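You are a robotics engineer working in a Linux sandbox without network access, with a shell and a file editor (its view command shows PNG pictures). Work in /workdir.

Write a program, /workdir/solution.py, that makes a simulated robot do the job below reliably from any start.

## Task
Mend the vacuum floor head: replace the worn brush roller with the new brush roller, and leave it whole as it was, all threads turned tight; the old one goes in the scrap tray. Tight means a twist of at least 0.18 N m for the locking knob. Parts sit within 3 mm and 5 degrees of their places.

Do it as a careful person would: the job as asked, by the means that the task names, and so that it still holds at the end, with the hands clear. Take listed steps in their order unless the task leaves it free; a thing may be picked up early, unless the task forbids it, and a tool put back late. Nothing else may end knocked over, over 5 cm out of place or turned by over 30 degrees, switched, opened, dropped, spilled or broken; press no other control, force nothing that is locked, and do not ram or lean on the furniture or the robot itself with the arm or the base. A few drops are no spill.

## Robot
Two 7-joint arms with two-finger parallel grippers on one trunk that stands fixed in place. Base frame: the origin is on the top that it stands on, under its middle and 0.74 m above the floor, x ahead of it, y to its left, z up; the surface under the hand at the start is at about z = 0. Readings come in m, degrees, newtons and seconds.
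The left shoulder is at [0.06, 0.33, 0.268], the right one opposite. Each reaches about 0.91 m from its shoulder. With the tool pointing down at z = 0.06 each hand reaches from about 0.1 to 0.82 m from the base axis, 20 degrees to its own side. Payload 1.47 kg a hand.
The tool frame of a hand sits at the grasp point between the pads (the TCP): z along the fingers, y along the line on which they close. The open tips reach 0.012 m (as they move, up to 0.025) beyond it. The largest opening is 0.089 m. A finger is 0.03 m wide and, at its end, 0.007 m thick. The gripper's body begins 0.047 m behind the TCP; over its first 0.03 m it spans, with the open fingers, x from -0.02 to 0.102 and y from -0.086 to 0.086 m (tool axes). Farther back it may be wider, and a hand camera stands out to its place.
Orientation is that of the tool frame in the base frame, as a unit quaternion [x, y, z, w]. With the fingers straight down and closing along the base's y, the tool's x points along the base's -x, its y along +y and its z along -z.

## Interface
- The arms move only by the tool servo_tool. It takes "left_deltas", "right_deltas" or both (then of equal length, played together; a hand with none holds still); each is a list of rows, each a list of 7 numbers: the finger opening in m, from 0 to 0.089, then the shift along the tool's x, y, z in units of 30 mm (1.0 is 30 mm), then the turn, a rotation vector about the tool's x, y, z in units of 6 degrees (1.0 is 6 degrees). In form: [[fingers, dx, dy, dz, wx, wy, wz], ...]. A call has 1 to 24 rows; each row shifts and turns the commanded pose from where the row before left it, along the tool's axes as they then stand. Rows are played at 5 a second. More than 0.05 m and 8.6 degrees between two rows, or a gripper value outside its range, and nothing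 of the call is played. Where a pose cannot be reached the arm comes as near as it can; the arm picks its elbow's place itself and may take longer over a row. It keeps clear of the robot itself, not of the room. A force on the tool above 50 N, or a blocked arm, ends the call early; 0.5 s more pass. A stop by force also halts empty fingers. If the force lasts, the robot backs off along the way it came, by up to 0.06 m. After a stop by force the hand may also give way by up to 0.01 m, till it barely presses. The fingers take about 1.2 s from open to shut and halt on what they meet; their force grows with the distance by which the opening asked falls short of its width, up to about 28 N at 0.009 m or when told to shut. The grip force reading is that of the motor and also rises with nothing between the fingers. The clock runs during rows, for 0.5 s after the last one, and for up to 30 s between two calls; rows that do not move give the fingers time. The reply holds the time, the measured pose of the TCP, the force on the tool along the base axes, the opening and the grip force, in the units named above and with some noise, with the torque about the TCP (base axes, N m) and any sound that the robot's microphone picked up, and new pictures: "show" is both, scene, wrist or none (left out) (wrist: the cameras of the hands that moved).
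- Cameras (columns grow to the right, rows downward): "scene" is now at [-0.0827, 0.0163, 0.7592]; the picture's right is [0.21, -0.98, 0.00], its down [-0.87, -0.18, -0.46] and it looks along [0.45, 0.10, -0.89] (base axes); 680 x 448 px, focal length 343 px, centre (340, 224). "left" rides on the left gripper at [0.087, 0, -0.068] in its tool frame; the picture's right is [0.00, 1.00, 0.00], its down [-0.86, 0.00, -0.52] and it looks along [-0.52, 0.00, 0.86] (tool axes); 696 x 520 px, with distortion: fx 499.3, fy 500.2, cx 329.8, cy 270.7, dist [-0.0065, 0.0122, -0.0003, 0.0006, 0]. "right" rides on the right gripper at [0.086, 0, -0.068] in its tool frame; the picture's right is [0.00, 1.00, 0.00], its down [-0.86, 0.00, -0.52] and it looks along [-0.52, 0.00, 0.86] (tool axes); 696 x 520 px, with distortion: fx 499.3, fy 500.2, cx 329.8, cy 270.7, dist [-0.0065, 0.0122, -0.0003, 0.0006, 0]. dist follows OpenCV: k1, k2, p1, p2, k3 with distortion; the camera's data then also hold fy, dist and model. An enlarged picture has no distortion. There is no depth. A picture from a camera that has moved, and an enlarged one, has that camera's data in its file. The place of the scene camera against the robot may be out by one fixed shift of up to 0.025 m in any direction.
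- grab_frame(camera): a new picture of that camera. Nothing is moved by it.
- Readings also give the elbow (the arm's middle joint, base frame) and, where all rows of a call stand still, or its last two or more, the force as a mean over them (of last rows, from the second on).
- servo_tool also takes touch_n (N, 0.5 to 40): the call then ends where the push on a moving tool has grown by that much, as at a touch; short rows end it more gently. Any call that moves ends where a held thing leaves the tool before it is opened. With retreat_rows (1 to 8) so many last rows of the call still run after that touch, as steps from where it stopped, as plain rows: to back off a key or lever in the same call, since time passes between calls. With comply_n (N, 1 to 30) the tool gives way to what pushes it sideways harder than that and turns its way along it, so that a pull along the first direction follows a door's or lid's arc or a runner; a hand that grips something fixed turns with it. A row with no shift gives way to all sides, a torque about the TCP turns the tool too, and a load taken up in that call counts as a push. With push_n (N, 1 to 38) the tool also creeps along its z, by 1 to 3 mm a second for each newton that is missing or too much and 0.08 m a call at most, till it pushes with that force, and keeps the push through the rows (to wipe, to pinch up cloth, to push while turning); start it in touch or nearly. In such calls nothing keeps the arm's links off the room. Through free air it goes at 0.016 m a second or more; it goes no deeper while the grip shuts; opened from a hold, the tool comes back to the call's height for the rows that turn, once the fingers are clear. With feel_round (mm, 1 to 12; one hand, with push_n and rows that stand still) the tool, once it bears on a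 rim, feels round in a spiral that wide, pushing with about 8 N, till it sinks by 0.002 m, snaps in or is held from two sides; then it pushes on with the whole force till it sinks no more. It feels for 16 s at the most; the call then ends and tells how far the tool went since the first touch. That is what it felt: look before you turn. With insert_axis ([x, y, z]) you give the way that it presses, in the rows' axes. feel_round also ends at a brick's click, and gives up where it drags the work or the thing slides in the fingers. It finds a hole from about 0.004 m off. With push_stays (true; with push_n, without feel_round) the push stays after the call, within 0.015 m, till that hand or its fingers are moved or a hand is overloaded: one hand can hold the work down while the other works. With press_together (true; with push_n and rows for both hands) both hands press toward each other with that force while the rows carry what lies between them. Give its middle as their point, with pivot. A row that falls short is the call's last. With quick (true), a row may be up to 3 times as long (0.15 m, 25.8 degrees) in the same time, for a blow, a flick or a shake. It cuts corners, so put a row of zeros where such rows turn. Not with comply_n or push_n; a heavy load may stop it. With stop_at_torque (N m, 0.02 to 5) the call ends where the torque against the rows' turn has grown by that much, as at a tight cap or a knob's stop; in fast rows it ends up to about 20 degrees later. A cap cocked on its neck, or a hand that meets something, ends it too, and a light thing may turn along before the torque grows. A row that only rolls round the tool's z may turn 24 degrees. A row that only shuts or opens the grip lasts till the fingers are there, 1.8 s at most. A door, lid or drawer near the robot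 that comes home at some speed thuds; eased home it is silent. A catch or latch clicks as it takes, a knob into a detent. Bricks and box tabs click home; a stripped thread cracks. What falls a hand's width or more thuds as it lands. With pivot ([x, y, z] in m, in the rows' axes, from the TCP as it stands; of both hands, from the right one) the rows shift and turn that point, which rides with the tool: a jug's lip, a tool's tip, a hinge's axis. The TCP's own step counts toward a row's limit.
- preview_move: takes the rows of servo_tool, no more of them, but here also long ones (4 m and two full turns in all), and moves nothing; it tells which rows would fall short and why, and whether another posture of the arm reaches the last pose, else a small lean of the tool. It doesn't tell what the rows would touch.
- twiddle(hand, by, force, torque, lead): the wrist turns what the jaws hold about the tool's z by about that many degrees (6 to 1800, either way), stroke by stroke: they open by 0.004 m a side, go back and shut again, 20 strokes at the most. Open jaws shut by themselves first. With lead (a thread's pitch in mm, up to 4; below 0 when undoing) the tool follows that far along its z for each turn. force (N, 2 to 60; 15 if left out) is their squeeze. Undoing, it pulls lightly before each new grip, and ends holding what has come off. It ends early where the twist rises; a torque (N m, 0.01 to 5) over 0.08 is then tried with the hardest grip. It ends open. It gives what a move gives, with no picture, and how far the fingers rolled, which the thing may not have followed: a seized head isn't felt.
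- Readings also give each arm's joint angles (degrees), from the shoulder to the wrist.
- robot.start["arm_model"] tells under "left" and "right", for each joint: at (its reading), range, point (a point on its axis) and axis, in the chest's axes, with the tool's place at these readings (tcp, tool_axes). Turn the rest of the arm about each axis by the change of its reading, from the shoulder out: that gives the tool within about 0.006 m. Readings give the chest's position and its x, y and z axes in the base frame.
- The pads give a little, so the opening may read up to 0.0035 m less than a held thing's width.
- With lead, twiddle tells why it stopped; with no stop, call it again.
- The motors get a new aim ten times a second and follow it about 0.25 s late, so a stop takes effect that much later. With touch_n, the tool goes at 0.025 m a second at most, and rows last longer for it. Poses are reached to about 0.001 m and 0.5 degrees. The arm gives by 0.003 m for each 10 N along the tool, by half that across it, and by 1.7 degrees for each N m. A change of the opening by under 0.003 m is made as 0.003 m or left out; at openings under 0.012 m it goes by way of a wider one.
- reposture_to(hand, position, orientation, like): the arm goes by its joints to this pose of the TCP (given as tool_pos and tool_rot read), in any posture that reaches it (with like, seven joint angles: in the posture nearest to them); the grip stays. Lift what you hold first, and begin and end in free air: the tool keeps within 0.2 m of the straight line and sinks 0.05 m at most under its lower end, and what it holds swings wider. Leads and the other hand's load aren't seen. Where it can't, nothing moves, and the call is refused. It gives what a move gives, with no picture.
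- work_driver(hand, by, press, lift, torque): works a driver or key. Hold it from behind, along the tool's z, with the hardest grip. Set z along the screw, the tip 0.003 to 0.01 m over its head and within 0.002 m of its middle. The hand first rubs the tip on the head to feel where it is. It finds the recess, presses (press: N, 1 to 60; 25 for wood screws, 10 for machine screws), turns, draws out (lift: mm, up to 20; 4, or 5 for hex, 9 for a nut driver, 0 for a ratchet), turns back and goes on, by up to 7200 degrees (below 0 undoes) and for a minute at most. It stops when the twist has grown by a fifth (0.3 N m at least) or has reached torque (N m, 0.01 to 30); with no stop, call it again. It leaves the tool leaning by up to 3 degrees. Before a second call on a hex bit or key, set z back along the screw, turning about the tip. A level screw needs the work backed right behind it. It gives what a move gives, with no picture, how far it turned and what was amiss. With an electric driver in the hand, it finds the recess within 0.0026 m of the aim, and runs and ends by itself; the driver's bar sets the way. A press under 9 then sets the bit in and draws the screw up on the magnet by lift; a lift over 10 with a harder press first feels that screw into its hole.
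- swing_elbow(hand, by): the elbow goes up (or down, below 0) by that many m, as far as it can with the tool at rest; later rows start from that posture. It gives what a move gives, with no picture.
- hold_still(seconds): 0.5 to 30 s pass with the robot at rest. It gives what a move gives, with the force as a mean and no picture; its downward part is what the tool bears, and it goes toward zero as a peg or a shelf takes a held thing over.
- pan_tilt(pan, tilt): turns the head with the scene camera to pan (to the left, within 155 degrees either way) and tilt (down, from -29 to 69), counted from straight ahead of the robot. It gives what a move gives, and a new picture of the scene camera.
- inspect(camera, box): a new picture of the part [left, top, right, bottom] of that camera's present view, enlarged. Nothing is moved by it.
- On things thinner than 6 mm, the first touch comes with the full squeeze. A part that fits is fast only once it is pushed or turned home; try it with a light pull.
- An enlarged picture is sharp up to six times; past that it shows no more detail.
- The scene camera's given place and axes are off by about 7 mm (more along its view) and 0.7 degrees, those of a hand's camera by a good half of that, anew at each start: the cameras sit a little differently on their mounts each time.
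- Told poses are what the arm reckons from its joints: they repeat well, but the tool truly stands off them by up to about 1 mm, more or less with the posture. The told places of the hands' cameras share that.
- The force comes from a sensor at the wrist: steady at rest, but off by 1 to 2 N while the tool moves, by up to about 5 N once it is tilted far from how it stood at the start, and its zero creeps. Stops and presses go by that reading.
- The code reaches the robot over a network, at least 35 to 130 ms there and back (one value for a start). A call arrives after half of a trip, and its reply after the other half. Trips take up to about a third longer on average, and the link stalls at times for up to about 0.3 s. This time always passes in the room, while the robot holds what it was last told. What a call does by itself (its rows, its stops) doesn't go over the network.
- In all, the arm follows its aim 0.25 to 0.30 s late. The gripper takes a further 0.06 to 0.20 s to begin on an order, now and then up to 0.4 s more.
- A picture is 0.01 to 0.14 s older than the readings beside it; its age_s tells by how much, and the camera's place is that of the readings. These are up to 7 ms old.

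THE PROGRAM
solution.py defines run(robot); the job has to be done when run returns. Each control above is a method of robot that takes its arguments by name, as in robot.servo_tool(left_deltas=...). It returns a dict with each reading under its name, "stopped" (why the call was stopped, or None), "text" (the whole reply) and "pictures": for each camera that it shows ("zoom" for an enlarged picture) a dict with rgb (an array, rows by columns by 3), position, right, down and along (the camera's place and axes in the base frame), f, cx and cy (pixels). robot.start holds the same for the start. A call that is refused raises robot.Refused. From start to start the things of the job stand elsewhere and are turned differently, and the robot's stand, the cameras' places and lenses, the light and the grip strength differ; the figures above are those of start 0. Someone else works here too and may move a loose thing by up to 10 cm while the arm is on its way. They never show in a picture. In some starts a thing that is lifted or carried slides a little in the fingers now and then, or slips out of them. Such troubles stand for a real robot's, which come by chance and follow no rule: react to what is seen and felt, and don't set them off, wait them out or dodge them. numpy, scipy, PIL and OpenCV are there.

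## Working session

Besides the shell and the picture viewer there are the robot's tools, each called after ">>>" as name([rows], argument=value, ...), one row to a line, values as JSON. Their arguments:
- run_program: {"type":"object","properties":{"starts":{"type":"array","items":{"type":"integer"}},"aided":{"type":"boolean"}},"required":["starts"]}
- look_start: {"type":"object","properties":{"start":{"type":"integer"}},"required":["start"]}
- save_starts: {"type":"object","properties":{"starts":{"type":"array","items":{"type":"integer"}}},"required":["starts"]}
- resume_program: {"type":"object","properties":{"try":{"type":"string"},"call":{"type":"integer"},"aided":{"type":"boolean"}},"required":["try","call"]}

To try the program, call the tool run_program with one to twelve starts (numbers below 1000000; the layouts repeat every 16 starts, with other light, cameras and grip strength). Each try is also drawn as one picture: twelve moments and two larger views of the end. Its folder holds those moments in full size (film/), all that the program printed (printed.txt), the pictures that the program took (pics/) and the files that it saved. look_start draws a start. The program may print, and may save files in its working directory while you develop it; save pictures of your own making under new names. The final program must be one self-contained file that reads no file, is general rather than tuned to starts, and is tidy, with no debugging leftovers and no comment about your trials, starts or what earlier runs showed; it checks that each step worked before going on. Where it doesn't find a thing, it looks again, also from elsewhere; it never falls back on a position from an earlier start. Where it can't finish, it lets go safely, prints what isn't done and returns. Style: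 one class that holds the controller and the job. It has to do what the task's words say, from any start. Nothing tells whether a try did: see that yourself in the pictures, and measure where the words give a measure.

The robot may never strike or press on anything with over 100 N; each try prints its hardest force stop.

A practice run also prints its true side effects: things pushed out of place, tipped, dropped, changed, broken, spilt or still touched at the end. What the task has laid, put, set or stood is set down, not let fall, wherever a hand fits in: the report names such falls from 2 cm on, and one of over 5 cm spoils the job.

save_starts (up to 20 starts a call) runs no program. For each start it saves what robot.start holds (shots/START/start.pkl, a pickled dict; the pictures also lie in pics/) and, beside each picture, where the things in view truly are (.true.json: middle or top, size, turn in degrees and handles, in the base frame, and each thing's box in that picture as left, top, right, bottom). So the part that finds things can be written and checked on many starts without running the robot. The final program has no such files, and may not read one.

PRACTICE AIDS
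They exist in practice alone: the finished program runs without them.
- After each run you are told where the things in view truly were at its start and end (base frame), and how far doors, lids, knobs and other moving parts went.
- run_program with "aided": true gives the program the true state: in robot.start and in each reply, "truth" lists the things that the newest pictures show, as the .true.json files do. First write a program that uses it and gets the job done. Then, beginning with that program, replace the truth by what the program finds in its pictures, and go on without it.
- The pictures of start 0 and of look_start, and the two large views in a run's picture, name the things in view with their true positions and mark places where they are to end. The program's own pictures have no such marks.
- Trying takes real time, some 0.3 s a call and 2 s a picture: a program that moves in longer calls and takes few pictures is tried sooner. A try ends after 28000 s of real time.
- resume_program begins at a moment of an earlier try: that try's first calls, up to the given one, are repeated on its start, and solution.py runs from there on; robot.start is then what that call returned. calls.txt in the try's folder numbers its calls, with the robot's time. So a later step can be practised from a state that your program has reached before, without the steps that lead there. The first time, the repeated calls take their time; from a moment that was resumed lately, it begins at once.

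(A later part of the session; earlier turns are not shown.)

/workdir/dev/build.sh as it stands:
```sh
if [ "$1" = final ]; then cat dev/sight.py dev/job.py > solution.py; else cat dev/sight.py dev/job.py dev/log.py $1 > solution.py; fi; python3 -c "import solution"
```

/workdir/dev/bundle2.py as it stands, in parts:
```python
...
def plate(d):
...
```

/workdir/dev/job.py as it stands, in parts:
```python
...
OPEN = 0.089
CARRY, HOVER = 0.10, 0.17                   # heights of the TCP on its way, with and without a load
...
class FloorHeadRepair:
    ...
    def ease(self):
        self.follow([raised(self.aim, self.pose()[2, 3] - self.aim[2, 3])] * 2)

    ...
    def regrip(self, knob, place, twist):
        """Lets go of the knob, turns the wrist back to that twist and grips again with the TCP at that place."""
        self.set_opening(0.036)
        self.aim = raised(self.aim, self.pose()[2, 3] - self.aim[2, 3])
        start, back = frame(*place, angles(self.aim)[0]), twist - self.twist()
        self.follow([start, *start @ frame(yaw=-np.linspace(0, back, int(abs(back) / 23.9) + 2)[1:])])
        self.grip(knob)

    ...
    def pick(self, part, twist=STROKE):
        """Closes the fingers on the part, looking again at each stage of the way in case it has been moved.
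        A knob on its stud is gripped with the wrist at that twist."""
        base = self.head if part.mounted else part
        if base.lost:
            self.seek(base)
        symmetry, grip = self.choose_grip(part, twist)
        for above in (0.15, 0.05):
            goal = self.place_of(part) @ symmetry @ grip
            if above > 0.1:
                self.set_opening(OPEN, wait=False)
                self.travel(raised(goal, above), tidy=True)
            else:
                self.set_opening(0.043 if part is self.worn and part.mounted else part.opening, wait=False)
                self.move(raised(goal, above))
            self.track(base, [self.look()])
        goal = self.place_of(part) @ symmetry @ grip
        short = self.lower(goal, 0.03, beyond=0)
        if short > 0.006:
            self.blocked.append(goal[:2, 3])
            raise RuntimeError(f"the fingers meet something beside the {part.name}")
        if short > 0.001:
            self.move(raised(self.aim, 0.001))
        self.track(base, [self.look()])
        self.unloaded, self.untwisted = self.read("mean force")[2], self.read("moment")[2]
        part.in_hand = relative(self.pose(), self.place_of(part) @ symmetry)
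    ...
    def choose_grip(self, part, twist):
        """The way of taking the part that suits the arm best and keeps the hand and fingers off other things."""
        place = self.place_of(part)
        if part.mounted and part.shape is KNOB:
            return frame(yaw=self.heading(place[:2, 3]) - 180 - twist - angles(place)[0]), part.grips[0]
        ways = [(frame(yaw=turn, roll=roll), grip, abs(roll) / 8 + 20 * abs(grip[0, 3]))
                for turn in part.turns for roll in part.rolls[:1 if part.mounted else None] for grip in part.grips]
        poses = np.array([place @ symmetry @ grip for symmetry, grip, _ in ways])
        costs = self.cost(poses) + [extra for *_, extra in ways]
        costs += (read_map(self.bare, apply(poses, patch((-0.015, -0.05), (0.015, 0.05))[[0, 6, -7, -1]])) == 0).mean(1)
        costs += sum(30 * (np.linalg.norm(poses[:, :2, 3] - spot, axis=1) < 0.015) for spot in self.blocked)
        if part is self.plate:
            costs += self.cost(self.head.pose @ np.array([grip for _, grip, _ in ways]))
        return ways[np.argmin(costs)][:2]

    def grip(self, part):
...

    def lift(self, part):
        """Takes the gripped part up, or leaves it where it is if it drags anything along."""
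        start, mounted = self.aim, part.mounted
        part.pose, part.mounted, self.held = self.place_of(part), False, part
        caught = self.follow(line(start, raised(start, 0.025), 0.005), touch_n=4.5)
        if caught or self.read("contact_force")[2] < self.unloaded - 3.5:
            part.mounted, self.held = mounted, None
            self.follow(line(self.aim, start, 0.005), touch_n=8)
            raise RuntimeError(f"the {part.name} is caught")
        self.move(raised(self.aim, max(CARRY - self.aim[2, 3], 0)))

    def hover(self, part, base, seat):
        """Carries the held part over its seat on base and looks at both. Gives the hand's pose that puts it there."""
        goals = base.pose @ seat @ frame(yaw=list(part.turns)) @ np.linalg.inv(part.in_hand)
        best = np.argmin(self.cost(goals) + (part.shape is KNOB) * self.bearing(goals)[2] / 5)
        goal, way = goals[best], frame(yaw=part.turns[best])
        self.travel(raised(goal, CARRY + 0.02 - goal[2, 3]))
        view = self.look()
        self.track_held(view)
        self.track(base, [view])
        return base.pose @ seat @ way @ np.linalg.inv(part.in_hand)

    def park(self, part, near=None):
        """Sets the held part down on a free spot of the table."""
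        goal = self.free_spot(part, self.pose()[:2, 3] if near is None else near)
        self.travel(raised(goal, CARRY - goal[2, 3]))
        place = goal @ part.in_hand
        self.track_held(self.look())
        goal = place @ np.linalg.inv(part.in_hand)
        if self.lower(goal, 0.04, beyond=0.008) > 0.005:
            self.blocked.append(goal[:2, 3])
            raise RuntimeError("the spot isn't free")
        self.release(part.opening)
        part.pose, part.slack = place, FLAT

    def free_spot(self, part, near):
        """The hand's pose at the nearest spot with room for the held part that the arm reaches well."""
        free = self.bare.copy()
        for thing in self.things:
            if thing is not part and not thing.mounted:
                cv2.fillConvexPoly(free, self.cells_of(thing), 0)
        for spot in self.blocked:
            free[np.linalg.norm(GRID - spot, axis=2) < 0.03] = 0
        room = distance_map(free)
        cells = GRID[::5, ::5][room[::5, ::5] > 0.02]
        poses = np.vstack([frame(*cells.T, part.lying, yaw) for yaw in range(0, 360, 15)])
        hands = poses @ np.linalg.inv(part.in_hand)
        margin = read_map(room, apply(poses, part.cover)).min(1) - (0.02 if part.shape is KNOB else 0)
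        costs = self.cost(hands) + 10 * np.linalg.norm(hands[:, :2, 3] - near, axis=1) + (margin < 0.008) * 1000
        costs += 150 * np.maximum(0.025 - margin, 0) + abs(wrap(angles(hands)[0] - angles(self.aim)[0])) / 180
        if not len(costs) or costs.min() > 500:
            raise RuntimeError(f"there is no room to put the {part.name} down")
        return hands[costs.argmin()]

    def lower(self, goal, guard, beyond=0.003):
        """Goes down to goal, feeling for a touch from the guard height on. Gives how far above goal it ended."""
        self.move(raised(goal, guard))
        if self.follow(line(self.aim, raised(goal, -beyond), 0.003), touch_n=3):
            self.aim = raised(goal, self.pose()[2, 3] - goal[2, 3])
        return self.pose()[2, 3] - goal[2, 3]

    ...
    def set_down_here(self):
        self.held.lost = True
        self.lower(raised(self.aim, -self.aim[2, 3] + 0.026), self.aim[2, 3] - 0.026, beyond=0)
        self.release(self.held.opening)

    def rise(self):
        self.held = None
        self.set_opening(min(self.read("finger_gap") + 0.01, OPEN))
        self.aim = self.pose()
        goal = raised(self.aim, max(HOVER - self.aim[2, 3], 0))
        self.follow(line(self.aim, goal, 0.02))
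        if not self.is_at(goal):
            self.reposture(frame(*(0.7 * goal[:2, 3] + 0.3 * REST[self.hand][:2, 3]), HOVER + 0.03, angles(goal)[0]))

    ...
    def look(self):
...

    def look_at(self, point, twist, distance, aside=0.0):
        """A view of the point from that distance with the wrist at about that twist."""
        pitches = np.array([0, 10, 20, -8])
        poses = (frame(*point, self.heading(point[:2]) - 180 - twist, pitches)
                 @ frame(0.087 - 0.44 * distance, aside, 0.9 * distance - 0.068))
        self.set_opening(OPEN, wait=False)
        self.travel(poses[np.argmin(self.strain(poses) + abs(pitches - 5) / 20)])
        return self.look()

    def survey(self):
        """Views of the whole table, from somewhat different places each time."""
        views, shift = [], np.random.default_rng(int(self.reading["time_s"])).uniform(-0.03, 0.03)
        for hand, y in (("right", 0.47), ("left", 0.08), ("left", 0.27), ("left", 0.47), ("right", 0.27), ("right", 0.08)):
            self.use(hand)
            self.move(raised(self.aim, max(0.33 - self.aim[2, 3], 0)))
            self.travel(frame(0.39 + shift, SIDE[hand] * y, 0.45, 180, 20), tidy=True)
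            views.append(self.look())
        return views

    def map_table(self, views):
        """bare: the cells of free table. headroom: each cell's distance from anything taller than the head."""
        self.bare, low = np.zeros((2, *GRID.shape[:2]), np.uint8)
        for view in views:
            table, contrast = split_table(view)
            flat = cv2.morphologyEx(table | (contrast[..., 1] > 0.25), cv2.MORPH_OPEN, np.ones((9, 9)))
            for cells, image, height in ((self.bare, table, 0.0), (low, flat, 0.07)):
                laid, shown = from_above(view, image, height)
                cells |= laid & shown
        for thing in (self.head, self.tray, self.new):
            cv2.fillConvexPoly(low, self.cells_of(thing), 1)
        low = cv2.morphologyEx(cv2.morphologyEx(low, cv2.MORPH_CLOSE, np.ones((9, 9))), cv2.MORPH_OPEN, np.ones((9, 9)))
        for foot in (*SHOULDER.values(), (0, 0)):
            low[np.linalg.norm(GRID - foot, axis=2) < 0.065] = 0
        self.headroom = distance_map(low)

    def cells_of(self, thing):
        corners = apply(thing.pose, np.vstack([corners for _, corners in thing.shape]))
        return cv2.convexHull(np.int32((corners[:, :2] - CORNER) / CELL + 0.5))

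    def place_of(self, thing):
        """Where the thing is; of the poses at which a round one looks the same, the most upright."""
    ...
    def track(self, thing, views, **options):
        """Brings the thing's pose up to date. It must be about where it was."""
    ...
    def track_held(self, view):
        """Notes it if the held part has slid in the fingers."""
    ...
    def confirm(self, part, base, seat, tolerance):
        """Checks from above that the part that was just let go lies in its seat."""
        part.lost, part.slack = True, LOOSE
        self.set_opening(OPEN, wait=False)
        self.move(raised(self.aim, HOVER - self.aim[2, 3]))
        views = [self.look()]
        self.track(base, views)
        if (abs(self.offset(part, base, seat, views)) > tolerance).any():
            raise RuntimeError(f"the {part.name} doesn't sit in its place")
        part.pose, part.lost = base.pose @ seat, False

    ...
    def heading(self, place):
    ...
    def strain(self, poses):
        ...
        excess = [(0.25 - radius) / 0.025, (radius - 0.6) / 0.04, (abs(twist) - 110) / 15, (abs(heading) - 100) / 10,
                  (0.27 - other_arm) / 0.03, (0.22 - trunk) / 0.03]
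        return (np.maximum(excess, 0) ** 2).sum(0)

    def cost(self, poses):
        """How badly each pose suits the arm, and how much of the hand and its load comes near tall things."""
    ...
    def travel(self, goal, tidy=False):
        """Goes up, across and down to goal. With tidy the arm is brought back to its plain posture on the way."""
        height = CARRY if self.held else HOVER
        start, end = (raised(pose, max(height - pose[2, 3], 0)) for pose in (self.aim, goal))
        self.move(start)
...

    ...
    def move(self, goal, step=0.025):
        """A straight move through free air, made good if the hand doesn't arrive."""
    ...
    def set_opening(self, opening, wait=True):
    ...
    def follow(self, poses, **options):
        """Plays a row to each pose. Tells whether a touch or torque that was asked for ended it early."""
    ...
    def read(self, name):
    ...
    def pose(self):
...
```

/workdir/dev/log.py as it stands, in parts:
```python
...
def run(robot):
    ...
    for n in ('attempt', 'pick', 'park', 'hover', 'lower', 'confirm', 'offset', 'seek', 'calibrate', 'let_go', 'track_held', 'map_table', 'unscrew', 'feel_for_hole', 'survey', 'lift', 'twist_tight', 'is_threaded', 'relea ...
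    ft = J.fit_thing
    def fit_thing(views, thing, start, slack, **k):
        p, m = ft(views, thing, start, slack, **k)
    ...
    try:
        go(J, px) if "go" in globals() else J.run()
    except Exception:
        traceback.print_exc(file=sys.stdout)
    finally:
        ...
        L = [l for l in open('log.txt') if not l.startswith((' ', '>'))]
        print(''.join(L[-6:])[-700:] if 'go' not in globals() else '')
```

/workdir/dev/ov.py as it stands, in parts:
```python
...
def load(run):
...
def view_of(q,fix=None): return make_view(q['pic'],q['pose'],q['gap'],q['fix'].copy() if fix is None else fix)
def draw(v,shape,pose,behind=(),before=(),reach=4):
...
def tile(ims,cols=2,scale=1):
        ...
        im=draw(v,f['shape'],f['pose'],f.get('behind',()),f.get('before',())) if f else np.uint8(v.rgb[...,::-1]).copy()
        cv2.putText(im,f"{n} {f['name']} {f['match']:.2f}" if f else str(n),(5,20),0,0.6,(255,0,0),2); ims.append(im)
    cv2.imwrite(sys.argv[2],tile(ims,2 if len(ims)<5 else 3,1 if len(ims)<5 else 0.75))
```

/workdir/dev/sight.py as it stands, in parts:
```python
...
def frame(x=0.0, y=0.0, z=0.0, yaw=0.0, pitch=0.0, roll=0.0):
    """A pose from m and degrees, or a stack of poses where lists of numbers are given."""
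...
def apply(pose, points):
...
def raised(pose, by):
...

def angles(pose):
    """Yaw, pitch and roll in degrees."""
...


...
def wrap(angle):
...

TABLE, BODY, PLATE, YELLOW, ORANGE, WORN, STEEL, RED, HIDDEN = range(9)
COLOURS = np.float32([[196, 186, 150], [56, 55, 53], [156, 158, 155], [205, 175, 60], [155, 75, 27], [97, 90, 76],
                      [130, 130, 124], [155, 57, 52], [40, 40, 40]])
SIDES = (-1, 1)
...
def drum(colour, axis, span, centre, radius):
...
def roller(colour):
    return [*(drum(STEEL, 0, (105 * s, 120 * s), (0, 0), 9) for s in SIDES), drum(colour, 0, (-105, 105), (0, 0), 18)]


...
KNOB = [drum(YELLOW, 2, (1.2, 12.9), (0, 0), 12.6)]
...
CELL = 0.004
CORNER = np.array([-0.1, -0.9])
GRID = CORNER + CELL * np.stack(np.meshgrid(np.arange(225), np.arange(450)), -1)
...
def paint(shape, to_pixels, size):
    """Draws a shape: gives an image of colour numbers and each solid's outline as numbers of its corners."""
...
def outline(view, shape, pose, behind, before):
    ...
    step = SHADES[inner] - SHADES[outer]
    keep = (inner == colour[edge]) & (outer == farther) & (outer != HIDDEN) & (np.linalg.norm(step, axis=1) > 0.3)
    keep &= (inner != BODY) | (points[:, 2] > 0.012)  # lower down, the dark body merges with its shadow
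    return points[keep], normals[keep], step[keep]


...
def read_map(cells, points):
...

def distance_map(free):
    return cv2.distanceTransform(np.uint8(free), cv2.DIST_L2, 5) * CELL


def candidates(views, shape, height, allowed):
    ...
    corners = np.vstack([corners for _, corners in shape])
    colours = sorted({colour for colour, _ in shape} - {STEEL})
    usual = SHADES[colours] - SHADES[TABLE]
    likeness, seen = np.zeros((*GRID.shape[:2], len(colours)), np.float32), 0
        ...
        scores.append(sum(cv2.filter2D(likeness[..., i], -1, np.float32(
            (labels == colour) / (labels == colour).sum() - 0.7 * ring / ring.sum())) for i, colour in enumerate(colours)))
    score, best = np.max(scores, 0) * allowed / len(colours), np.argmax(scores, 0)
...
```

View /tmp/a.png

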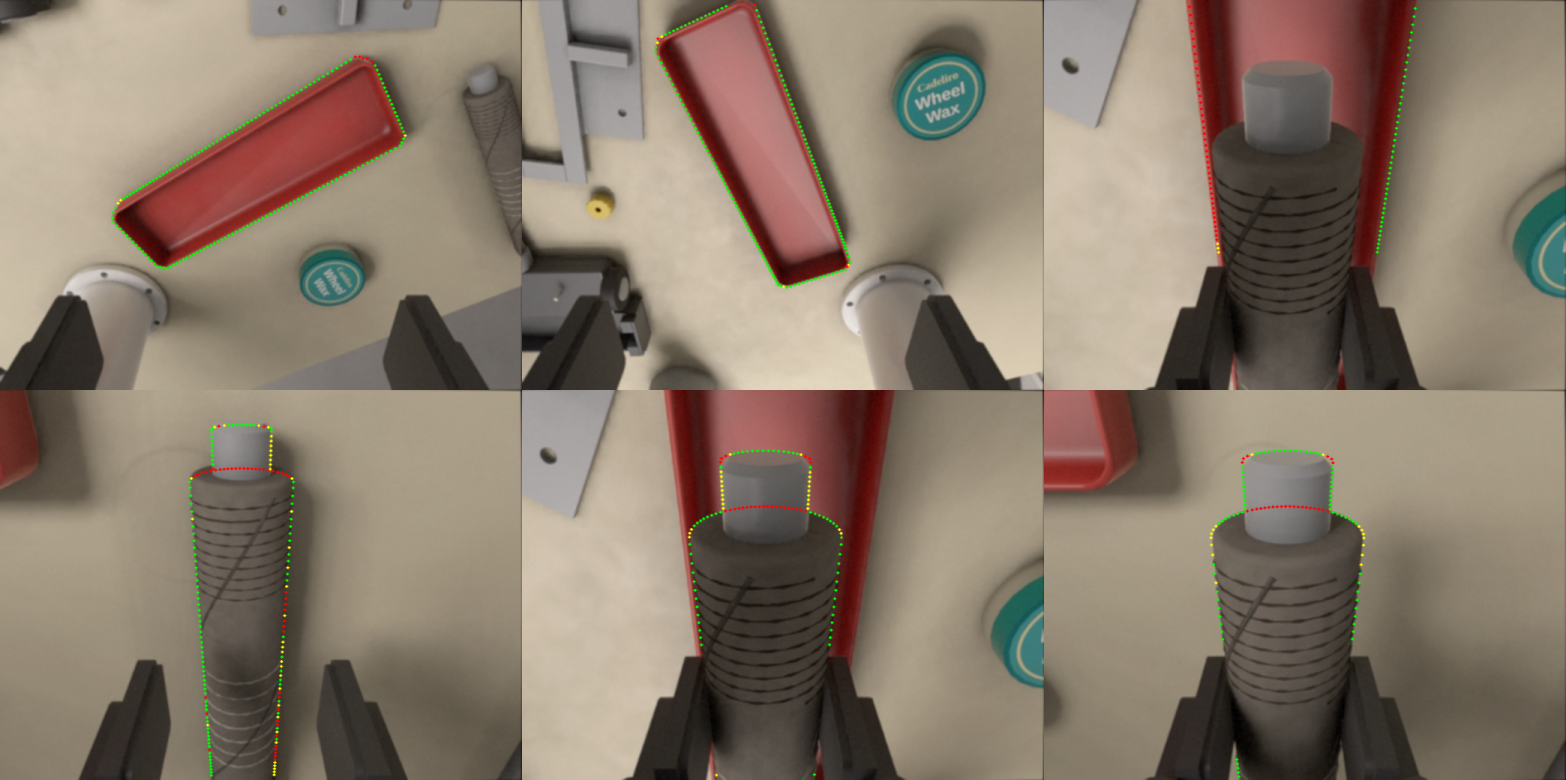

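```bash
cd /workdir && python3 - <<'EOF'
def edit(path,pairs):
    s=open(path).read()
    for a,b in pairs:
        assert s.count(a)==1,(s.count(a),a)
        s=s.replace(a,b)
    open(path,'w').write(s)
open('dev/ed.py','w').write('''def edit(path,pairs):
    s=open(path).read()
    for a,b in pairs:
        assert s.count(a)==1,(s.count(a),a)
        s=s.replace(a,b)
    open(path,'w').write(s)
''')
edit('dev/sight.py',[
("return [*(drum(STEEL, 0, (105 * s, 120 * s), (0, 0), 9) for s in SIDES), drum(colour, 0, (-105, 105), (0, 0), 18)]",
 "return [*(drum(STEEL, 0, (102.5 * s, 119 * s), (0, 0), 9.8) for s in SIDES), drum(colour, 0, (-102.5, 102.5), (0, 0), 18)]"),
("(outer == farther) & (outer != HIDDEN) & (np.linalg.norm(step, axis=1) > 0.3)\n","(outer == farther) & (outer < STEEL) & (np.linalg.norm(step, axis=1) > 0.3)\n"),
("TABLE, BODY, PLATE, YELLOW, ORANGE, WORN, STEEL, RED, HIDDEN = range(9)","TABLE, BODY, PLATE, YELLOW, ORANGE, WORN, RED, STEEL, HIDDEN = range(9)"),
("[130, 130, 124], [155, 57, 52], [40, 40, 40]","[155, 57, 52], [130, 130, 124], [40, 40, 40]"),
("    colours = sorted({colour for colour, _ in shape} - {STEEL})\n","    colours = [colour for colour in np.unique(paint(shape, lambda p: p[:, :2] / CELL + 50, (101, 101))[0]) if 0 < colour < STEEL]\n"),
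("(labels == colour) / (labels == colour).sum() - 0.7","(labels == colour) / max((labels == colour).sum(), 1) - 0.7"),
])
edit('dev/job.py',[
('''        for above in (0.15, 0.05):
            goal = self.place_of(part) @ symmetry @ grip
            if above > 0.1:
                self.set_opening(OPEN, wait=False)
                self.travel(raised(goal, above), tidy=True)
            else:
                self.set_opening(0.043 if part is self.worn and part.mounted else part.opening, wait=False)
                self.move(raised(goal, above))
            self.track(base, [self.look()])
        goal = self.place_of(part) @ symmetry @ grip
''','''        self.set_opening(OPEN, wait=False)
        self.travel(self.vantage(self.place_of(part) @ symmetry @ grip, HOVER + 0.02), tidy=True)
        self.track(base, [self.look()])
        self.set_opening(0.043 if part is self.worn and part.mounted else part.opening, wait=False)
        self.move(raised(self.place_of(part) @ symmetry @ grip, 0.05))
        self.track(base, [self.look()])
        goal = self.place_of(part) @ symmetry @ grip
'''),
('''        costs += sum(30 * (np.linalg.norm(poses[:, :2, 3] - spot, axis=1) < 0.015) for spot in self.blocked)
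''',''),
('''        self.travel(raised(goal, CARRY + 0.02 - goal[2, 3]))
        view = self.look()
        self.track_held(view)
        self.track(base, [view])
        return base.pose @ seat @ way @ np.linalg.inv(part.in_hand)
''','''        through_window = part is self.plate and part.in_hand[0, 0] > 0
        self.travel(self.vantage(goal, CARRY + 0.02, -0.06 if through_window else 0.04))
        view = self.look()
        self.track_held(view)
        self.track(base, [view])
        goal = base.pose @ seat @ way @ np.linalg.inv(part.in_hand)
        self.move(level(goal, CARRY + 0.01))
        return goal
'''),
('''        goal = self.free_spot(part, self.pose()[:2, 3] if near is None else near)
        self.travel(raised(goal, CARRY - goal[2, 3]))
        place = goal @ part.in_hand
        self.track_held(self.look())
        goal = place @ np.linalg.inv(part.in_hand)
        if self.lower(goal, 0.04, beyond=0.008) > 0.005:
            self.blocked.append(goal[:2, 3])
            raise RuntimeError("the spot isn't free")
''','''        near, free = self.pose()[:2, 3] if near is None else near, self.bare.copy()
        for thing in self.things:
            if thing is not part and not thing.mounted:
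                mark(free, thing.cover, thing.pose, 0)
        if part.shape is KNOB and self.worn.mounted:
            mark(free, self.plate.cover, self.free_spot(free, self.plate, self.plate.grips[0], self.head.pose[:2, 3]), 0)
        place = self.free_spot(free, part, np.linalg.inv(part.in_hand), near)
        self.travel(level(place @ np.linalg.inv(part.in_hand), CARRY))
        self.track_held(self.look())
        if self.lower(place @ np.linalg.inv(part.in_hand), 0.04, beyond=0.008) > 0.005:
            mark(self.bare, part.cover / 2, place, 0)
            raise RuntimeError("the spot isn't free")
'''),
('''    def free_spot(self, part, near):
        """The hand's pose at the nearest spot with room for the held part that the arm reaches well."""
        free = self.bare.copy()
        for thing in self.things:
            if thing is not part and not thing.mounted:
                cv2.fillConvexPoly(free, self.cells_of(thing), 0)
        for spot in self.blocked:
            free[np.linalg.norm(GRID - spot, axis=2) < 0.03] = 0
        room = distance_map(free)
        cells = GRID[::5, ::5][room[::5, ::5] > 0.02]
        poses = np.vstack([frame(*cells.T, part.lying, yaw) for yaw in range(0, 360, 15)])
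        hands = poses @ np.linalg.inv(part.in_hand)
        margin = read_map(room, apply(poses, part.cover)).min(1) - (0.02 if part.shape is KNOB else 0)
        costs = self.cost(hands) + 10 * np.linalg.norm(hands[:, :2, 3] - near, axis=1) + (margin < 0.008) * 1000
        costs += 150 * np.maximum(0.025 - margin, 0) + abs(wrap(angles(hands)[0] - angles(self.aim)[0])) / 180
        if not len(costs) or costs.min() > 500:
            raise RuntimeError(f"there is no room to put the {part.name} down")
        return hands[costs.argmin()]
''','''    def free_spot(self, free, part, grip, near):
        """The nearest pose on the free cells with room round the part that the arm reaches well with that grip."""
        room = distance_map(free)
        cells = GRID[::4, ::4][room[::4, ::4] > 0.01]
        poses = np.vstack([frame(*cells.T, part.lying, yaw) for yaw in range(0, 360, 15)])
        margin = read_map(room, apply(poses, part.cover)).min(1) - (0.02 if part.shape is KNOB else 0)
        usable = (margin > 0.006) & (self.strain(poses @ grip) < 8)
        if not usable.any():
            raise RuntimeError(f"there is no room to put the {part.name} down")
        hands = poses[usable] @ grip
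        costs = self.cost(hands) + 10 * np.linalg.norm(hands[:, :2, 3] - near, axis=1)
        costs += 150 * np.maximum(0.025 - margin[usable], 0) + abs(wrap(angles(hands)[0] - angles(self.aim)[0])) / 180
        return poses[usable][costs.argmin()]
'''),
('''        pitches = np.array([0, 10, 20, -8])
        poses = (frame(*point, self.heading(point[:2]) - 180 - twist, pitches)
                 @ frame(0.087 - 0.44 * distance, aside, 0.9 * distance - 0.068))
        self.set_opening(OPEN, wait=False)
        self.travel(poses[np.argmin(self.strain(poses) + abs(pitches - 5) / 20)])
        return self.look()
''','''        turns, pitches, sides = np.array(list(itertools.product((0, -25, 25), (0, 10, 20, -8), SIDES))).T
        poses = (frame(*point, self.heading(point[:2]) - 180 - twist + turns, pitches)
                 @ frame(0.087 - 0.44 * distance, aside * sides, 0.9 * distance - 0.068))
        self.set_opening(OPEN, wait=False)
        self.travel(poses[np.argmin(self.cost(poses) + abs(turns) / 40 + abs(pitches - 5) / 20 - sides / 2)])
        return self.look()

    def vantage(self, goal, height, back=0.04):
        """A pose over goal, set back as far as there is room, so that the camera sees what lies under the hand."""
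        poses = level(goal, height) @ frame(x=[-back, -back / 2, 0])
        return poses[np.argmin(self.cost(poses) + (0, 3, 8))]
'''),
('''            cv2.fillConvexPoly(low, self.cells_of(thing), 1)
''','''            mark(low, np.vstack([corners for _, corners in thing.shape]), thing.pose, 1)
'''),
('''            low[np.linalg.norm(GRID - foot, axis=2) < 0.065] = 0
''','''            distance = np.linalg.norm(GRID - foot, axis=2)
            low[distance < 0.065] = self.bare[distance < 0.1] = 0
'''),
('''    def cells_of(self, thing):
        corners = apply(thing.pose, np.vstack([corners for _, corners in thing.shape]))
        return cv2.convexHull(np.int32((corners[:, :2] - CORNER) / CELL + 0.5))

''',''),
('''        self.move(raised(self.aim, HOVER - self.aim[2, 3]))
        views = [self.look()]
''','''        self.move(self.vantage(self.aim, HOVER + 0.02))
        views = [self.look()]
'''),
('''                  (0.27 - other_arm) / 0.03, (0.22 - trunk) / 0.03]
        return (np.maximum(excess, 0) ** 2).sum(0)
''','''                  (0.28 - other_arm) / 0.02, (0.19 - trunk) / 0.025]
        blocked = sum(np.linalg.norm(poses[..., :2, 3] - spot, axis=-1) < 0.015 for spot in self.blocked)
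        return (np.maximum(excess, 0) ** 2).sum(0) + 30 * blocked
'''),
('''            self.aim = self.pose()
        raise RuntimeError("the hand doesn't get there")''','''            self.aim = self.pose()
        self.blocked.append(goal[:2, 3])
        raise RuntimeError("the hand doesn't get there")'''),
("        self.move(raised(self.aim, max(CARRY - self.aim[2, 3], 0)))\n","        self.move(at_least(self.aim, CARRY))\n"),
("        goal = raised(self.aim, max(HOVER - self.aim[2, 3], 0))\n","        goal = at_least(self.aim, HOVER)\n"),
("            self.move(raised(self.aim, max(0.33 - self.aim[2, 3], 0)))\n","            self.move(at_least(self.aim, 0.33))\n"),
("(raised(pose, max(height - pose[2, 3], 0)) for pose in (self.aim, goal))","(at_least(pose, height) for pose in (self.aim, goal))"),
("self.follow([raised(self.aim, self.pose()[2, 3] - self.aim[2, 3])] * 2)","self.follow([level(self.aim, self.pose()[2, 3])] * 2)"),
("        self.aim = raised(self.aim, self.pose()[2, 3] - self.aim[2, 3])\n","        self.aim = level(self.aim, self.pose()[2, 3])\n"),
("self.aim = raised(goal, self.pose()[2, 3] - goal[2, 3])","self.aim = level(goal, self.pose()[2, 3])"),
("self.lower(raised(self.aim, -self.aim[2, 3] + 0.026), self.aim[2, 3] - 0.026, beyond=0)","self.lower(level(self.aim, 0.026), self.aim[2, 3] - 0.026, beyond=0)"),
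])
edit('dev/sight.py',[
('''def angles(pose):''','''def level(pose, height):
    return raised(pose, height - pose[2, 3])


def at_least(pose, height):
    return level(pose, max(height, pose[2, 3]))


def angles(pose):'''),
('''def distance_map(free):''','''def mark(cells, points, pose, value):
    cv2.fillConvexPoly(cells, cv2.convexHull(np.int32((apply(pose, points)[:, :2] - CORNER) / CELL + 0.5)), value)


def distance_map(free):'''),
])
# state dump / restore in the dev wrapper
edit('dev/log.py',[
("    ft = J.fit_thing\n","""    states = []; at = J.attempt; keys = ('pose', 'in_hand', 'lost', 'mounted', 'slack')
    def attempt(name, step, thing, **k):
        i = len(states)
        if 'STATE' in globals():
            S = pickle.loads(STATE)
            if i < S['i']: states.append(None); return True
            if i == S['i']:
                J.__dict__.update(S['job']); [t.__dict__.update(d) for t, d in zip(J.things, S['things'])]; J.aim = J.pose() if J.hand else None
        states.append(pickle.loads(pickle.dumps(dict(i=i, n=px.n, name=name, job={k: getattr(J, k) for k in ('hand', 'opening', 'fix', 'bare', 'headroom', 'blocked')}, things=[{k: getattr(t, k) for k in keys} for t in J.things]))))
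        pickle.dump(states, open('states.pkl', 'wb'))
        if 'STOP' in globals() and i >= STOP: raise SystemExit
        return at(name, step, thing, **k)
    J.attempt = attempt
    ft = J.fit_thing
"""),
("    except Exception:\n","    except SystemExit: pass\n    except Exception:\n"),
("print(''.join(L[-6:])[-700:] if","print(''.join(l[:150].rstrip() + '\\n' for l in L[-3:]) if"),
])
open('dev/state.py','w').write('''"""python3 dev/state.py RUN step [stop] -> dev/xs.py (resume at that step)"""
import sys,pickle,zlib,base64
S=pickle.load(open(f'/workdir/runs/{sys.argv[1]}/states.pkl','rb'))[int(sys.argv[2])]
open('/workdir/dev/xs.py','w').write(f"import zlib,base64\\nSTATE=zlib.decompress(base64.b64decode({base64.b64encode(zlib.compress(pickle.dumps(S)))!r}))\\n"+(f"STOP={sys.argv[3]}\\n" if len(sys.argv)>3 else ''))
print(S['name'],'call',S['n'])
''')
EOF
sh dev/build.sh
```

```text
(no output)
```

>>> run_program(starts=[0,14,10], aided=true)

```text
start 0: the program ran to its end; ended at 629 s after 344 calls; force stops 0; side effects: none; picture: runs/024_start0/film.png
truly, at the start (base frame, m): vacuum floor head middle [0.306, 0.059, 0.024], turned -137.0 degrees; new brush roller middle [0.344, 0.428, 0.018], turned -146.0 degrees; sole plate middle [0.284, 0.083, 0.037], turned -137.0 degrees; locking knob middle [0.352, 0.084, 0.039], turned -137.0 degrees; locking knob middle [0.278, 0.016, 0.039], turned -137.0 degrees; worn brush roller middle [0.264, 0.105, 0.026], turned -137.0 degrees; scrap tray top [0.4, -0.26, 0.004], turned -90.0 degrees; brush rest middle [0.412, 0.333, 0.013], turned -84.0 degrees; scrap tray middle [0.4, -0.26, 0.015], turned -90.0 degrees; motor filters box middle [0.43, 0.64, 0.07], turned -78.0 degrees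; leaflet middle [0.655, 0.117, 0.133], turned -90.0 degrees; wheel wax tin lid middle [0.41, -0.42, 0.027], turned -90.0 degrees; wheel wax tin middle [0.41, -0.42, 0.013], turned -90.0 degrees
truly, at the end (base frame, m): vacuum floor head middle [0.31, 0.059, 0.024], turned -133.0 degrees; new brush roller middle [0.344, 0.428, 0.018], turned -146.0 degrees; sole plate middle [0.236, -0.502, 0.009], turned -180.0 degrees; locking knob middle [0.46, -0.019, 0.007], turned 75.0 degrees; locking knob middle [0.364, -0.099, 0.007], turned -104.0 degrees; worn brush roller middle [0.289, 0.052, 0.047], turned -170.0 degrees; scrap tray top [0.4, -0.26, 0.004], turned -90.0 degrees; motor filters box middle [0.43, 0.64, 0.07], turned -78.0 degrees; wheel wax tin lid middle [0.41, -0.42, 0.027], turned -90.0 degrees; wheel wax tin middle [0.41, -0.42, 0.013], turned -90.0 degrees; brush rest middle [0.412, 0.333, 0.013], turned -84.0 degrees
While trying to put the worn roller in the scrap tray: the worn brush roller isn't where it was
While trying to put the worn roller in the scrap tray: the worn brush roller isn't where it was
Not done: put the worn roller in the scrap tray; lay the new roller in its seats; put the sole plate back; set the first locking knob on its stud; tur

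start 14: the program ran to its end; ended at 755 s after 420 calls; force stops 0; side effects: none; picture: runs/024_start14/film.png
truly, at the start (base frame, m): vacuum floor head middle [0.257, 0.061, 0.024], turned -115.0 degrees; new brush roller middle [0.137, 0.444, 0.018], turned -9.0 degrees; sole plate middle [0.227, 0.075, 0.037], turned -115.0 degrees; locking knob middle [0.289, 0.101, 0.039], turned -115.0 degrees; locking knob middle [0.248, 0.01, 0.039], turned -115.0 degrees; worn brush roller middle [0.2, 0.087, 0.026], turned -115.0 degrees; scrap tray top [0.3, -0.26, 0.004], turned -90.0 degrees; leaflet middle [0.519, 0.176, 0.133], turned -90.0 degrees; brush rest middle [0.29, 0.335, 0.013], turned -90.0 degrees; scrap tray middle [0.3, -0.26, 0.015], turned -90.0 degrees; motor filters box middle [0.33, 0.64, 0.07], turned -78.0 degrees
truly, at the end (base frame, m): vacuum floor head middle [0.263, 0.058, 0.024], turned -107.0 degrees; new brush roller middle [0.236, 0.509, 0.018], turned -30.0 degrees; sole plate middle [0.452, -0.14, 0.009], turned 150.0 degrees; locking knob middle [0.347, 0.22, 0.007], turned 133.0 degrees; locking knob middle [0.252, -0.148, 0.007], turned -31.0 degrees; worn brush roller middle [0.295, -0.262, 0.022], turned -180.0 degrees; scrap tray top [0.3, -0.26, 0.004], turned -90.0 degrees; motor filters box middle [0.33, 0.64, 0.07], turned -78.0 degrees; wheel wax tin lid middle [0.31, -0.42, 0.027], turned -90.0 degrees; wheel wax tin middle [0.31, -0.42, 0.013], turned -90.0 degrees; brush rest middle [0.29, 0.335, 0.013], turned -90.0 degrees
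While trying to lay the new roller in its seats: the roller doesn't go into its seats
While trying to lay the new roller in its seats: the new brush roller isn't where it was
Not done: lay the new roller in its seats; put the sole plate back; set the first locking knob on its stud; turn the first locking knob tight; set the

start 10: the program ran to its end; ended at 676 s after 384 calls; force stops 0; side effects: none; picture: runs/024_start10/film.png
truly, at the start (base frame, m): vacuum floor head middle [0.193, 0.066, 0.024], turned -86.0 degrees; new brush roller middle [0.355, 0.421, 0.018], turned 173.0 degrees; sole plate middle [0.16, 0.063, 0.037], turned -86.0 degrees; locking knob middle [0.202, 0.117, 0.039], turned -86.0 degrees; locking knob middle [0.209, 0.017, 0.039], turned -86.0 degrees; worn brush roller middle [0.13, 0.061, 0.026], turned -86.0 degrees; scrap tray top [0.35, -0.31, 0.004], turned -90.0 degrees; leaflet middle [0.484, -0.032, 0.133], turned -89.0 degrees; brush rest middle [0.34, 0.285, 0.013], turned -90.0 degrees; motor filters box middle [0.38, 0.59, 0.07], turned -78.0 degrees; scrap tray middle [0.35, -0.31, 0.015], turned -90.0 degrees
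truly, at the end (base frame, m): vacuum floor head middle [0.205, 0.067, 0.024], turned -81.0 degrees; new brush roller middle [0.143, 0.058, 0.026], turned 99.0 degrees; sole plate middle [0.25, -0.163, 0.009], turned -1.0 degrees; locking knob middle [0.349, 0.108, 0.007], turned 135.0 degrees; locking knob middle [0.349, 0.172, 0.007], turned -90.0 degrees; worn brush roller middle [0.348, -0.32, 0.022], turned 2.0 degrees; scrap tray top [0.35, -0.31, 0.004], turned -90.0 degrees; motor filters box middle [0.38, 0.59, 0.07], turned -78.0 degrees; wheel wax tin lid middle [0.36, -0.47, 0.027], turned -90.0 degrees; wheel wax tin middle [0.36, -0.47, 0.013], turned -90.0 degrees; scrap tray middle [0.35, -0.31, 0.015], turned -90.0 degrees
While trying to lay the new roller in its seats: the hand doesn't get there
While trying to lay the new roller in its seats: the fingers meet something beside the new brush roller
Not done: lay the new roller in its seats; put the sole plate back; set the first locking knob on its stud; turn the first locking knob tight; set the
```

```bash
cd /workdir; for r in 0 14 10; do python3 dev/sum.py 024_start$r | cut -c1-330 | sed -n '7,17p'; echo; done
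```

```text
   #164 !! take off the 2K: the 2K is caught
      pick@166 he.87 he.70 s-0.1 he.55 he.55 unscr@176 T T T T T F park@221 2K.99 s0.8
#227 t423.5 take off the plate: pick@227 he.73 he.97 s-0.3 he.00 park@239 pl.88 s-0.1
#246 t459.1 R put the worn roller in the: pick@246 he.93 he.85 s2.0 he.70 hover@259 
   #260 !! put the worn roller in the tray: the worn R slipped out of the fingers
      pick@262 seek@262 wo.33[-18 -2 -5] wo.30 wo.37[-48 -8 -2] wo.54 wo.32 wo.64[-30 -6 0] wo.53[-33 -6 -4] wo.48[-30 -6 -12] wo.32 wo.36[-32 -6 -0] s-0.4 wo.26 wo.25 
   #274 !! put the worn roller in the tray: the worn R isnt where it was
      pick@276 seek@276 wo.32 wo.52[32 4 -2] wo.35[-35 -7 -1] wo.77 wo.56[31 4 -2] wo.50[-31 -6 -1] wo.49[-4 -1 -6] wo.60[-17 -4 -7] wo.14 wo.50[-14 -3 -1] s-0.2 wo.07 wo.04 
   #288 !! put the worn roller in the tray: the worn R isnt where it was
      pick@290 seek@290 wo.70 wo.58[34 5 -2] wo.51[-28 -7 -9] wo.74 wo.56[34 5 -2] wo.48[-28 -6 -0] wo.36[-4 -1 -6] wo.53[-17 -4 -8] wo.15 wo.44[-13 -2 -1] s-0.6 wo.04 wo.06 
   #302 !! put the worn roller in the tray: the worn R isnt where it was

      pick@98 he.85 he.79 s-0.9 he.64 unscr@108 T T T F park@139 1K.99 s0.8
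#145 t267.8 take off the 2K: pick@145 he.85 he.78 s0.6 he.67 unscr@156 T T T T T T T T F park@222 2K.99 s-0.9
#228 t421.9 take off the plate: pick@228 he.73 he.94 s-0.1 he.00 park@240 pl.87 s0.1
#246 t453.5 R put the worn roller in the: pick@246 he.89 he.83 s1.9 he.67 hover@259 wo.33[2 1 -6] tr.51[-4 -0 0] tr.47[-4 -0 0] s0.1 confi@266 tr.58 tr.58 wo.69 o[-4.2 -2.5 -1. ]
#268 t489.7 R lay the new roller in its : pick@270 ne.47[8 -2 -0] ne.44[11 -2 -0] ne.09 ne.00 
   #275 !! lay the new roller in its seats: the new R isnt where it was
      pick@277 seek@277 ne.67 ne.17 ne.07 ne.72 ne.07 ne.12 ne.67[2 -1 -2] ne.47 ne.47 s-0.4 ne.70 park@292 ne.92[-1 -1 -5] s0.2 pick@298 ne.55 ne.55 ne.51 ne.51 s-0.6 ne.30 ne.30 
   #307 !! lay the new roller in its seats: the new R isnt where it was
      pick@309 seek@309 ne.86 ne.11 ne.12 ne.86 ne.22 ne.04 ne.69 ne.33 ne.41 s0.2 ne.31 ne.34 hover@324 ne.30 he.94 s20.1 
   #330 !! lay the new roller in its seats: the roller doesnt go into its seats
      park@330 ne.67 s0.1 pick@340 ne.42 ne.42 ne.55 ne.55 s-0.3 ne.35 ne.35 hover@351 ne.30 he.93 s17.8 

      pick@77 he.77 he.84 s0.1 he.72 unscr@87 T T T T T T F park@139 1K.84 s-0.4
#147 t262.1 take off the 2K: pick@147 he.88 he.81 s-0.3 he.67 unscr@157 T T T T T F 
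   #202 !! take off the 2K: the 2K is caught
      pick@204 he.82 he.81 s-0.5 he.53 he.52 unscr@214 T T F park@238 2K.90 s1.7
#244 t440.7 take off the plate: pick@244 he.87 he.77 s0.0 he.51 he.51 park@256 pl.44[2 2 -1] s0.6
#262 t472.8 R put the worn roller in the: pick@262 
   #264 REFUSED reposture_to it found no way there; nothing moved
      
   #269 !! put the worn roller in the tray: the hand doesnt get there
      pick@271 he.78 he.74 s1.8 he.50 he.50 hover@283 wo.97[1 1 -3] tr.46 tr.47[-1 -3 -0] s1.1 confi@290 tr.59 tr.59 wo.62[-4 0 -1] o[ -5.6 -10.6 -1.3]
#292 t521.1 R lay the new roller in its : pick@294 ne.69 ne.35[3 -2 0] ne.44 s-0.6 ne.33 ne.45[-6 -1 0] 
```

```bash
cd /workdir && python3 dev/sum.py 024_start0 150 165 | cut -c1-170; python3 dev/ov.py 024_start14 /tmp/a.png 261:worn 261:tray 268:tray 273 275 287 291 302 304 307 326:new 326:head
```

```text
#150 r n1 (351.6 86.6 61.3|25.5 0.1 0.2) e1.1/0.3 F[0.1 0.0 0.2] Mz0.01 g0.036 J3,7 53.1,-125.3
#151 r n13 (352.6 86.7 63.4|116.2 -0.2 0) e1.3/0.2 F[0.0 0.1 0.1] Mz01 g0.036 J3,7 5.3,120.8
#152 r n1 (351.7 86.2 62.9|116.4 0 0.2) e0.7/0.2 F[-1.8 -0.8 0.1] Mz0.02 g0.026 J3,7 5.3,120.6
#153 r n12 {stop_at_torque: 0.1} (352.5 85.6 63.5|21 0.2 -0.2) e0.6/0.3 F[0.2 0.0 -1.9] Mz02 g0.026 J3,7 52.2,-121.5
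> is_threaded
#154 r n2 (352.3 85.9 63.7|21 0.2 -0.2) e0.5/0.3 F[0.1 -0.2 -2.1] Mz0.01 g0.026 J3,7 52.2,-121.6
#155 r n5 {touch_n: 2.5} (352.4 85.7 63.6|21 0.2 -0.1) e4.9/0.3 F[0.6 0.2 -4.8] Mz0 g0.026 J3,7 52.3,-121.7 STOP4 the force on the tool changed by as much as was asked; t
#156 r n1 (352 85.6 63.5|21 0.2 -0.3) e0.0/0.4 F[0.0 0.2 -4.7] Mz0 g0.026 J3,7 52.2,-121.6
-> True
#157 r n1 (351.9 85.8 62.3|21 0.1 0.2) e1.2/0.3 F[-0.2 -0.1 0.3] Mz0 g0.036 J3,7 52.3,-121.6
#158 r n13 (351.9 85.8 65.4|115.1 -0.4 0.1) e1.7/0.4 F[0.2 0.1 0.0] Mz0 g0.036 J3,7 5.4,121.6
#159 r n1 (351.5 85.9 65.1|115.2 -0.2 0.1) e1.5/0.3 F[-0.4 0.0 0.0] Mz02 g0.0253 J3,7 5.5,121.5
#160 r n12 {stop_at_torque: 0.1} (351.9 85.7 65.8|20.5 0 -0.2) e1.3/0.3 F[0.3 0.2 -1.5] Mz02 g0.0253 J3,7 52.0,-121.5
> is_threaded
#161 r n2 (351.6 85.5 67.4|20.5 -0.1 -0.1) e1.7/0.3 F[-0.4 0.1 -5.1] Mz04 g0.0253 J3,7 52.2,-121.5
#162 r n5 {touch_n: 2.5} (351.3 85.8 71.6|20.5 -0.2 0.1) e1.1/0.4 F[-0.4 0.0 -5.8] Mz03 g0.0253 J3,7 52.8,-121.9
-> False
> lift 2K
#163 r n5 {touch_n: 4.5} (351.4 85.9 97.9|20.5 -0.1 0.1) e2.2/0.3 F[0.5 0.4 -4.5] Mz06 g0.0253 J3,7 55.9,-124.2
#164 r n5 {touch_n: 8} (351.7 86.5 73.0|20.6 -0.2 0.1) e2.4/0.3 F[-0.2 0.1 -5.8] Mz02 g0.0248 J3,7 52.9,-122.1
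!! take off the 2K: the 2K is caught
> let_go
#165 r n1 (352 86.5 73.3|20.6 -0.2 0.1) e2.7/0.3 F[0.0 0.1 0.2] Mz0 g0.0352 J3,7 52.9,-122.1Traceback (most recent call last):
  File "/workdir/dev/ov.py", line 24, in <module>
    n,_,name=a.partition(':'); n=int(n); i=[k for k,q in enumerate(pics) if q['n']==n][0]; q=pics[i]
                                           ~~~~~~~~~~~~~~~~~~~~~~~~~~~~~~~~~~~~~~~~~~~^^^
IndexError: list index out of range
```

```bash
cd /workdir && cat > /tmp/o.py <<'EOF'
import sys; sys.path.insert(0,'/workdir/dev')
from ov import *
# run name first last : single-view fits of that thing
pics,fits=load(sys.argv[1]); Q={q['n']:q for q in pics}; ims=[]
for spec in sys.argv[2:]:
    name,a,b=spec.split(':')
    for n in sorted({f['n'] for f in fits if int(a)<=f['n']<=int(b) and f['nv']==1 and name in f['name']}):
        f=max([f for f in fits if f['n']==n and name in f['name']],key=lambda f:f['match']); v=view_of(Q[n])
        im=draw(v,f['shape'],f['pose'],f['behind'],f['before']); cv2.putText(im,f"{n} {f['name']} {f['match']:.2f}",(5,22),0,0.8,(255,0,0),2); ims.append(im)
print(len(ims)); ims=ims[:12]
cv2.imwrite('/tmp/a.png',tile(ims,2 if len(ims)<5 else 3 if len(ims)<10 else 4,1 if len(ims)<5 else 0.75 if len(ims)<10 else 0.6))
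EOF
python3 /tmp/o.py 024_start14 tray:255:268 new:268:310 new:322:328
```

```text
12
```

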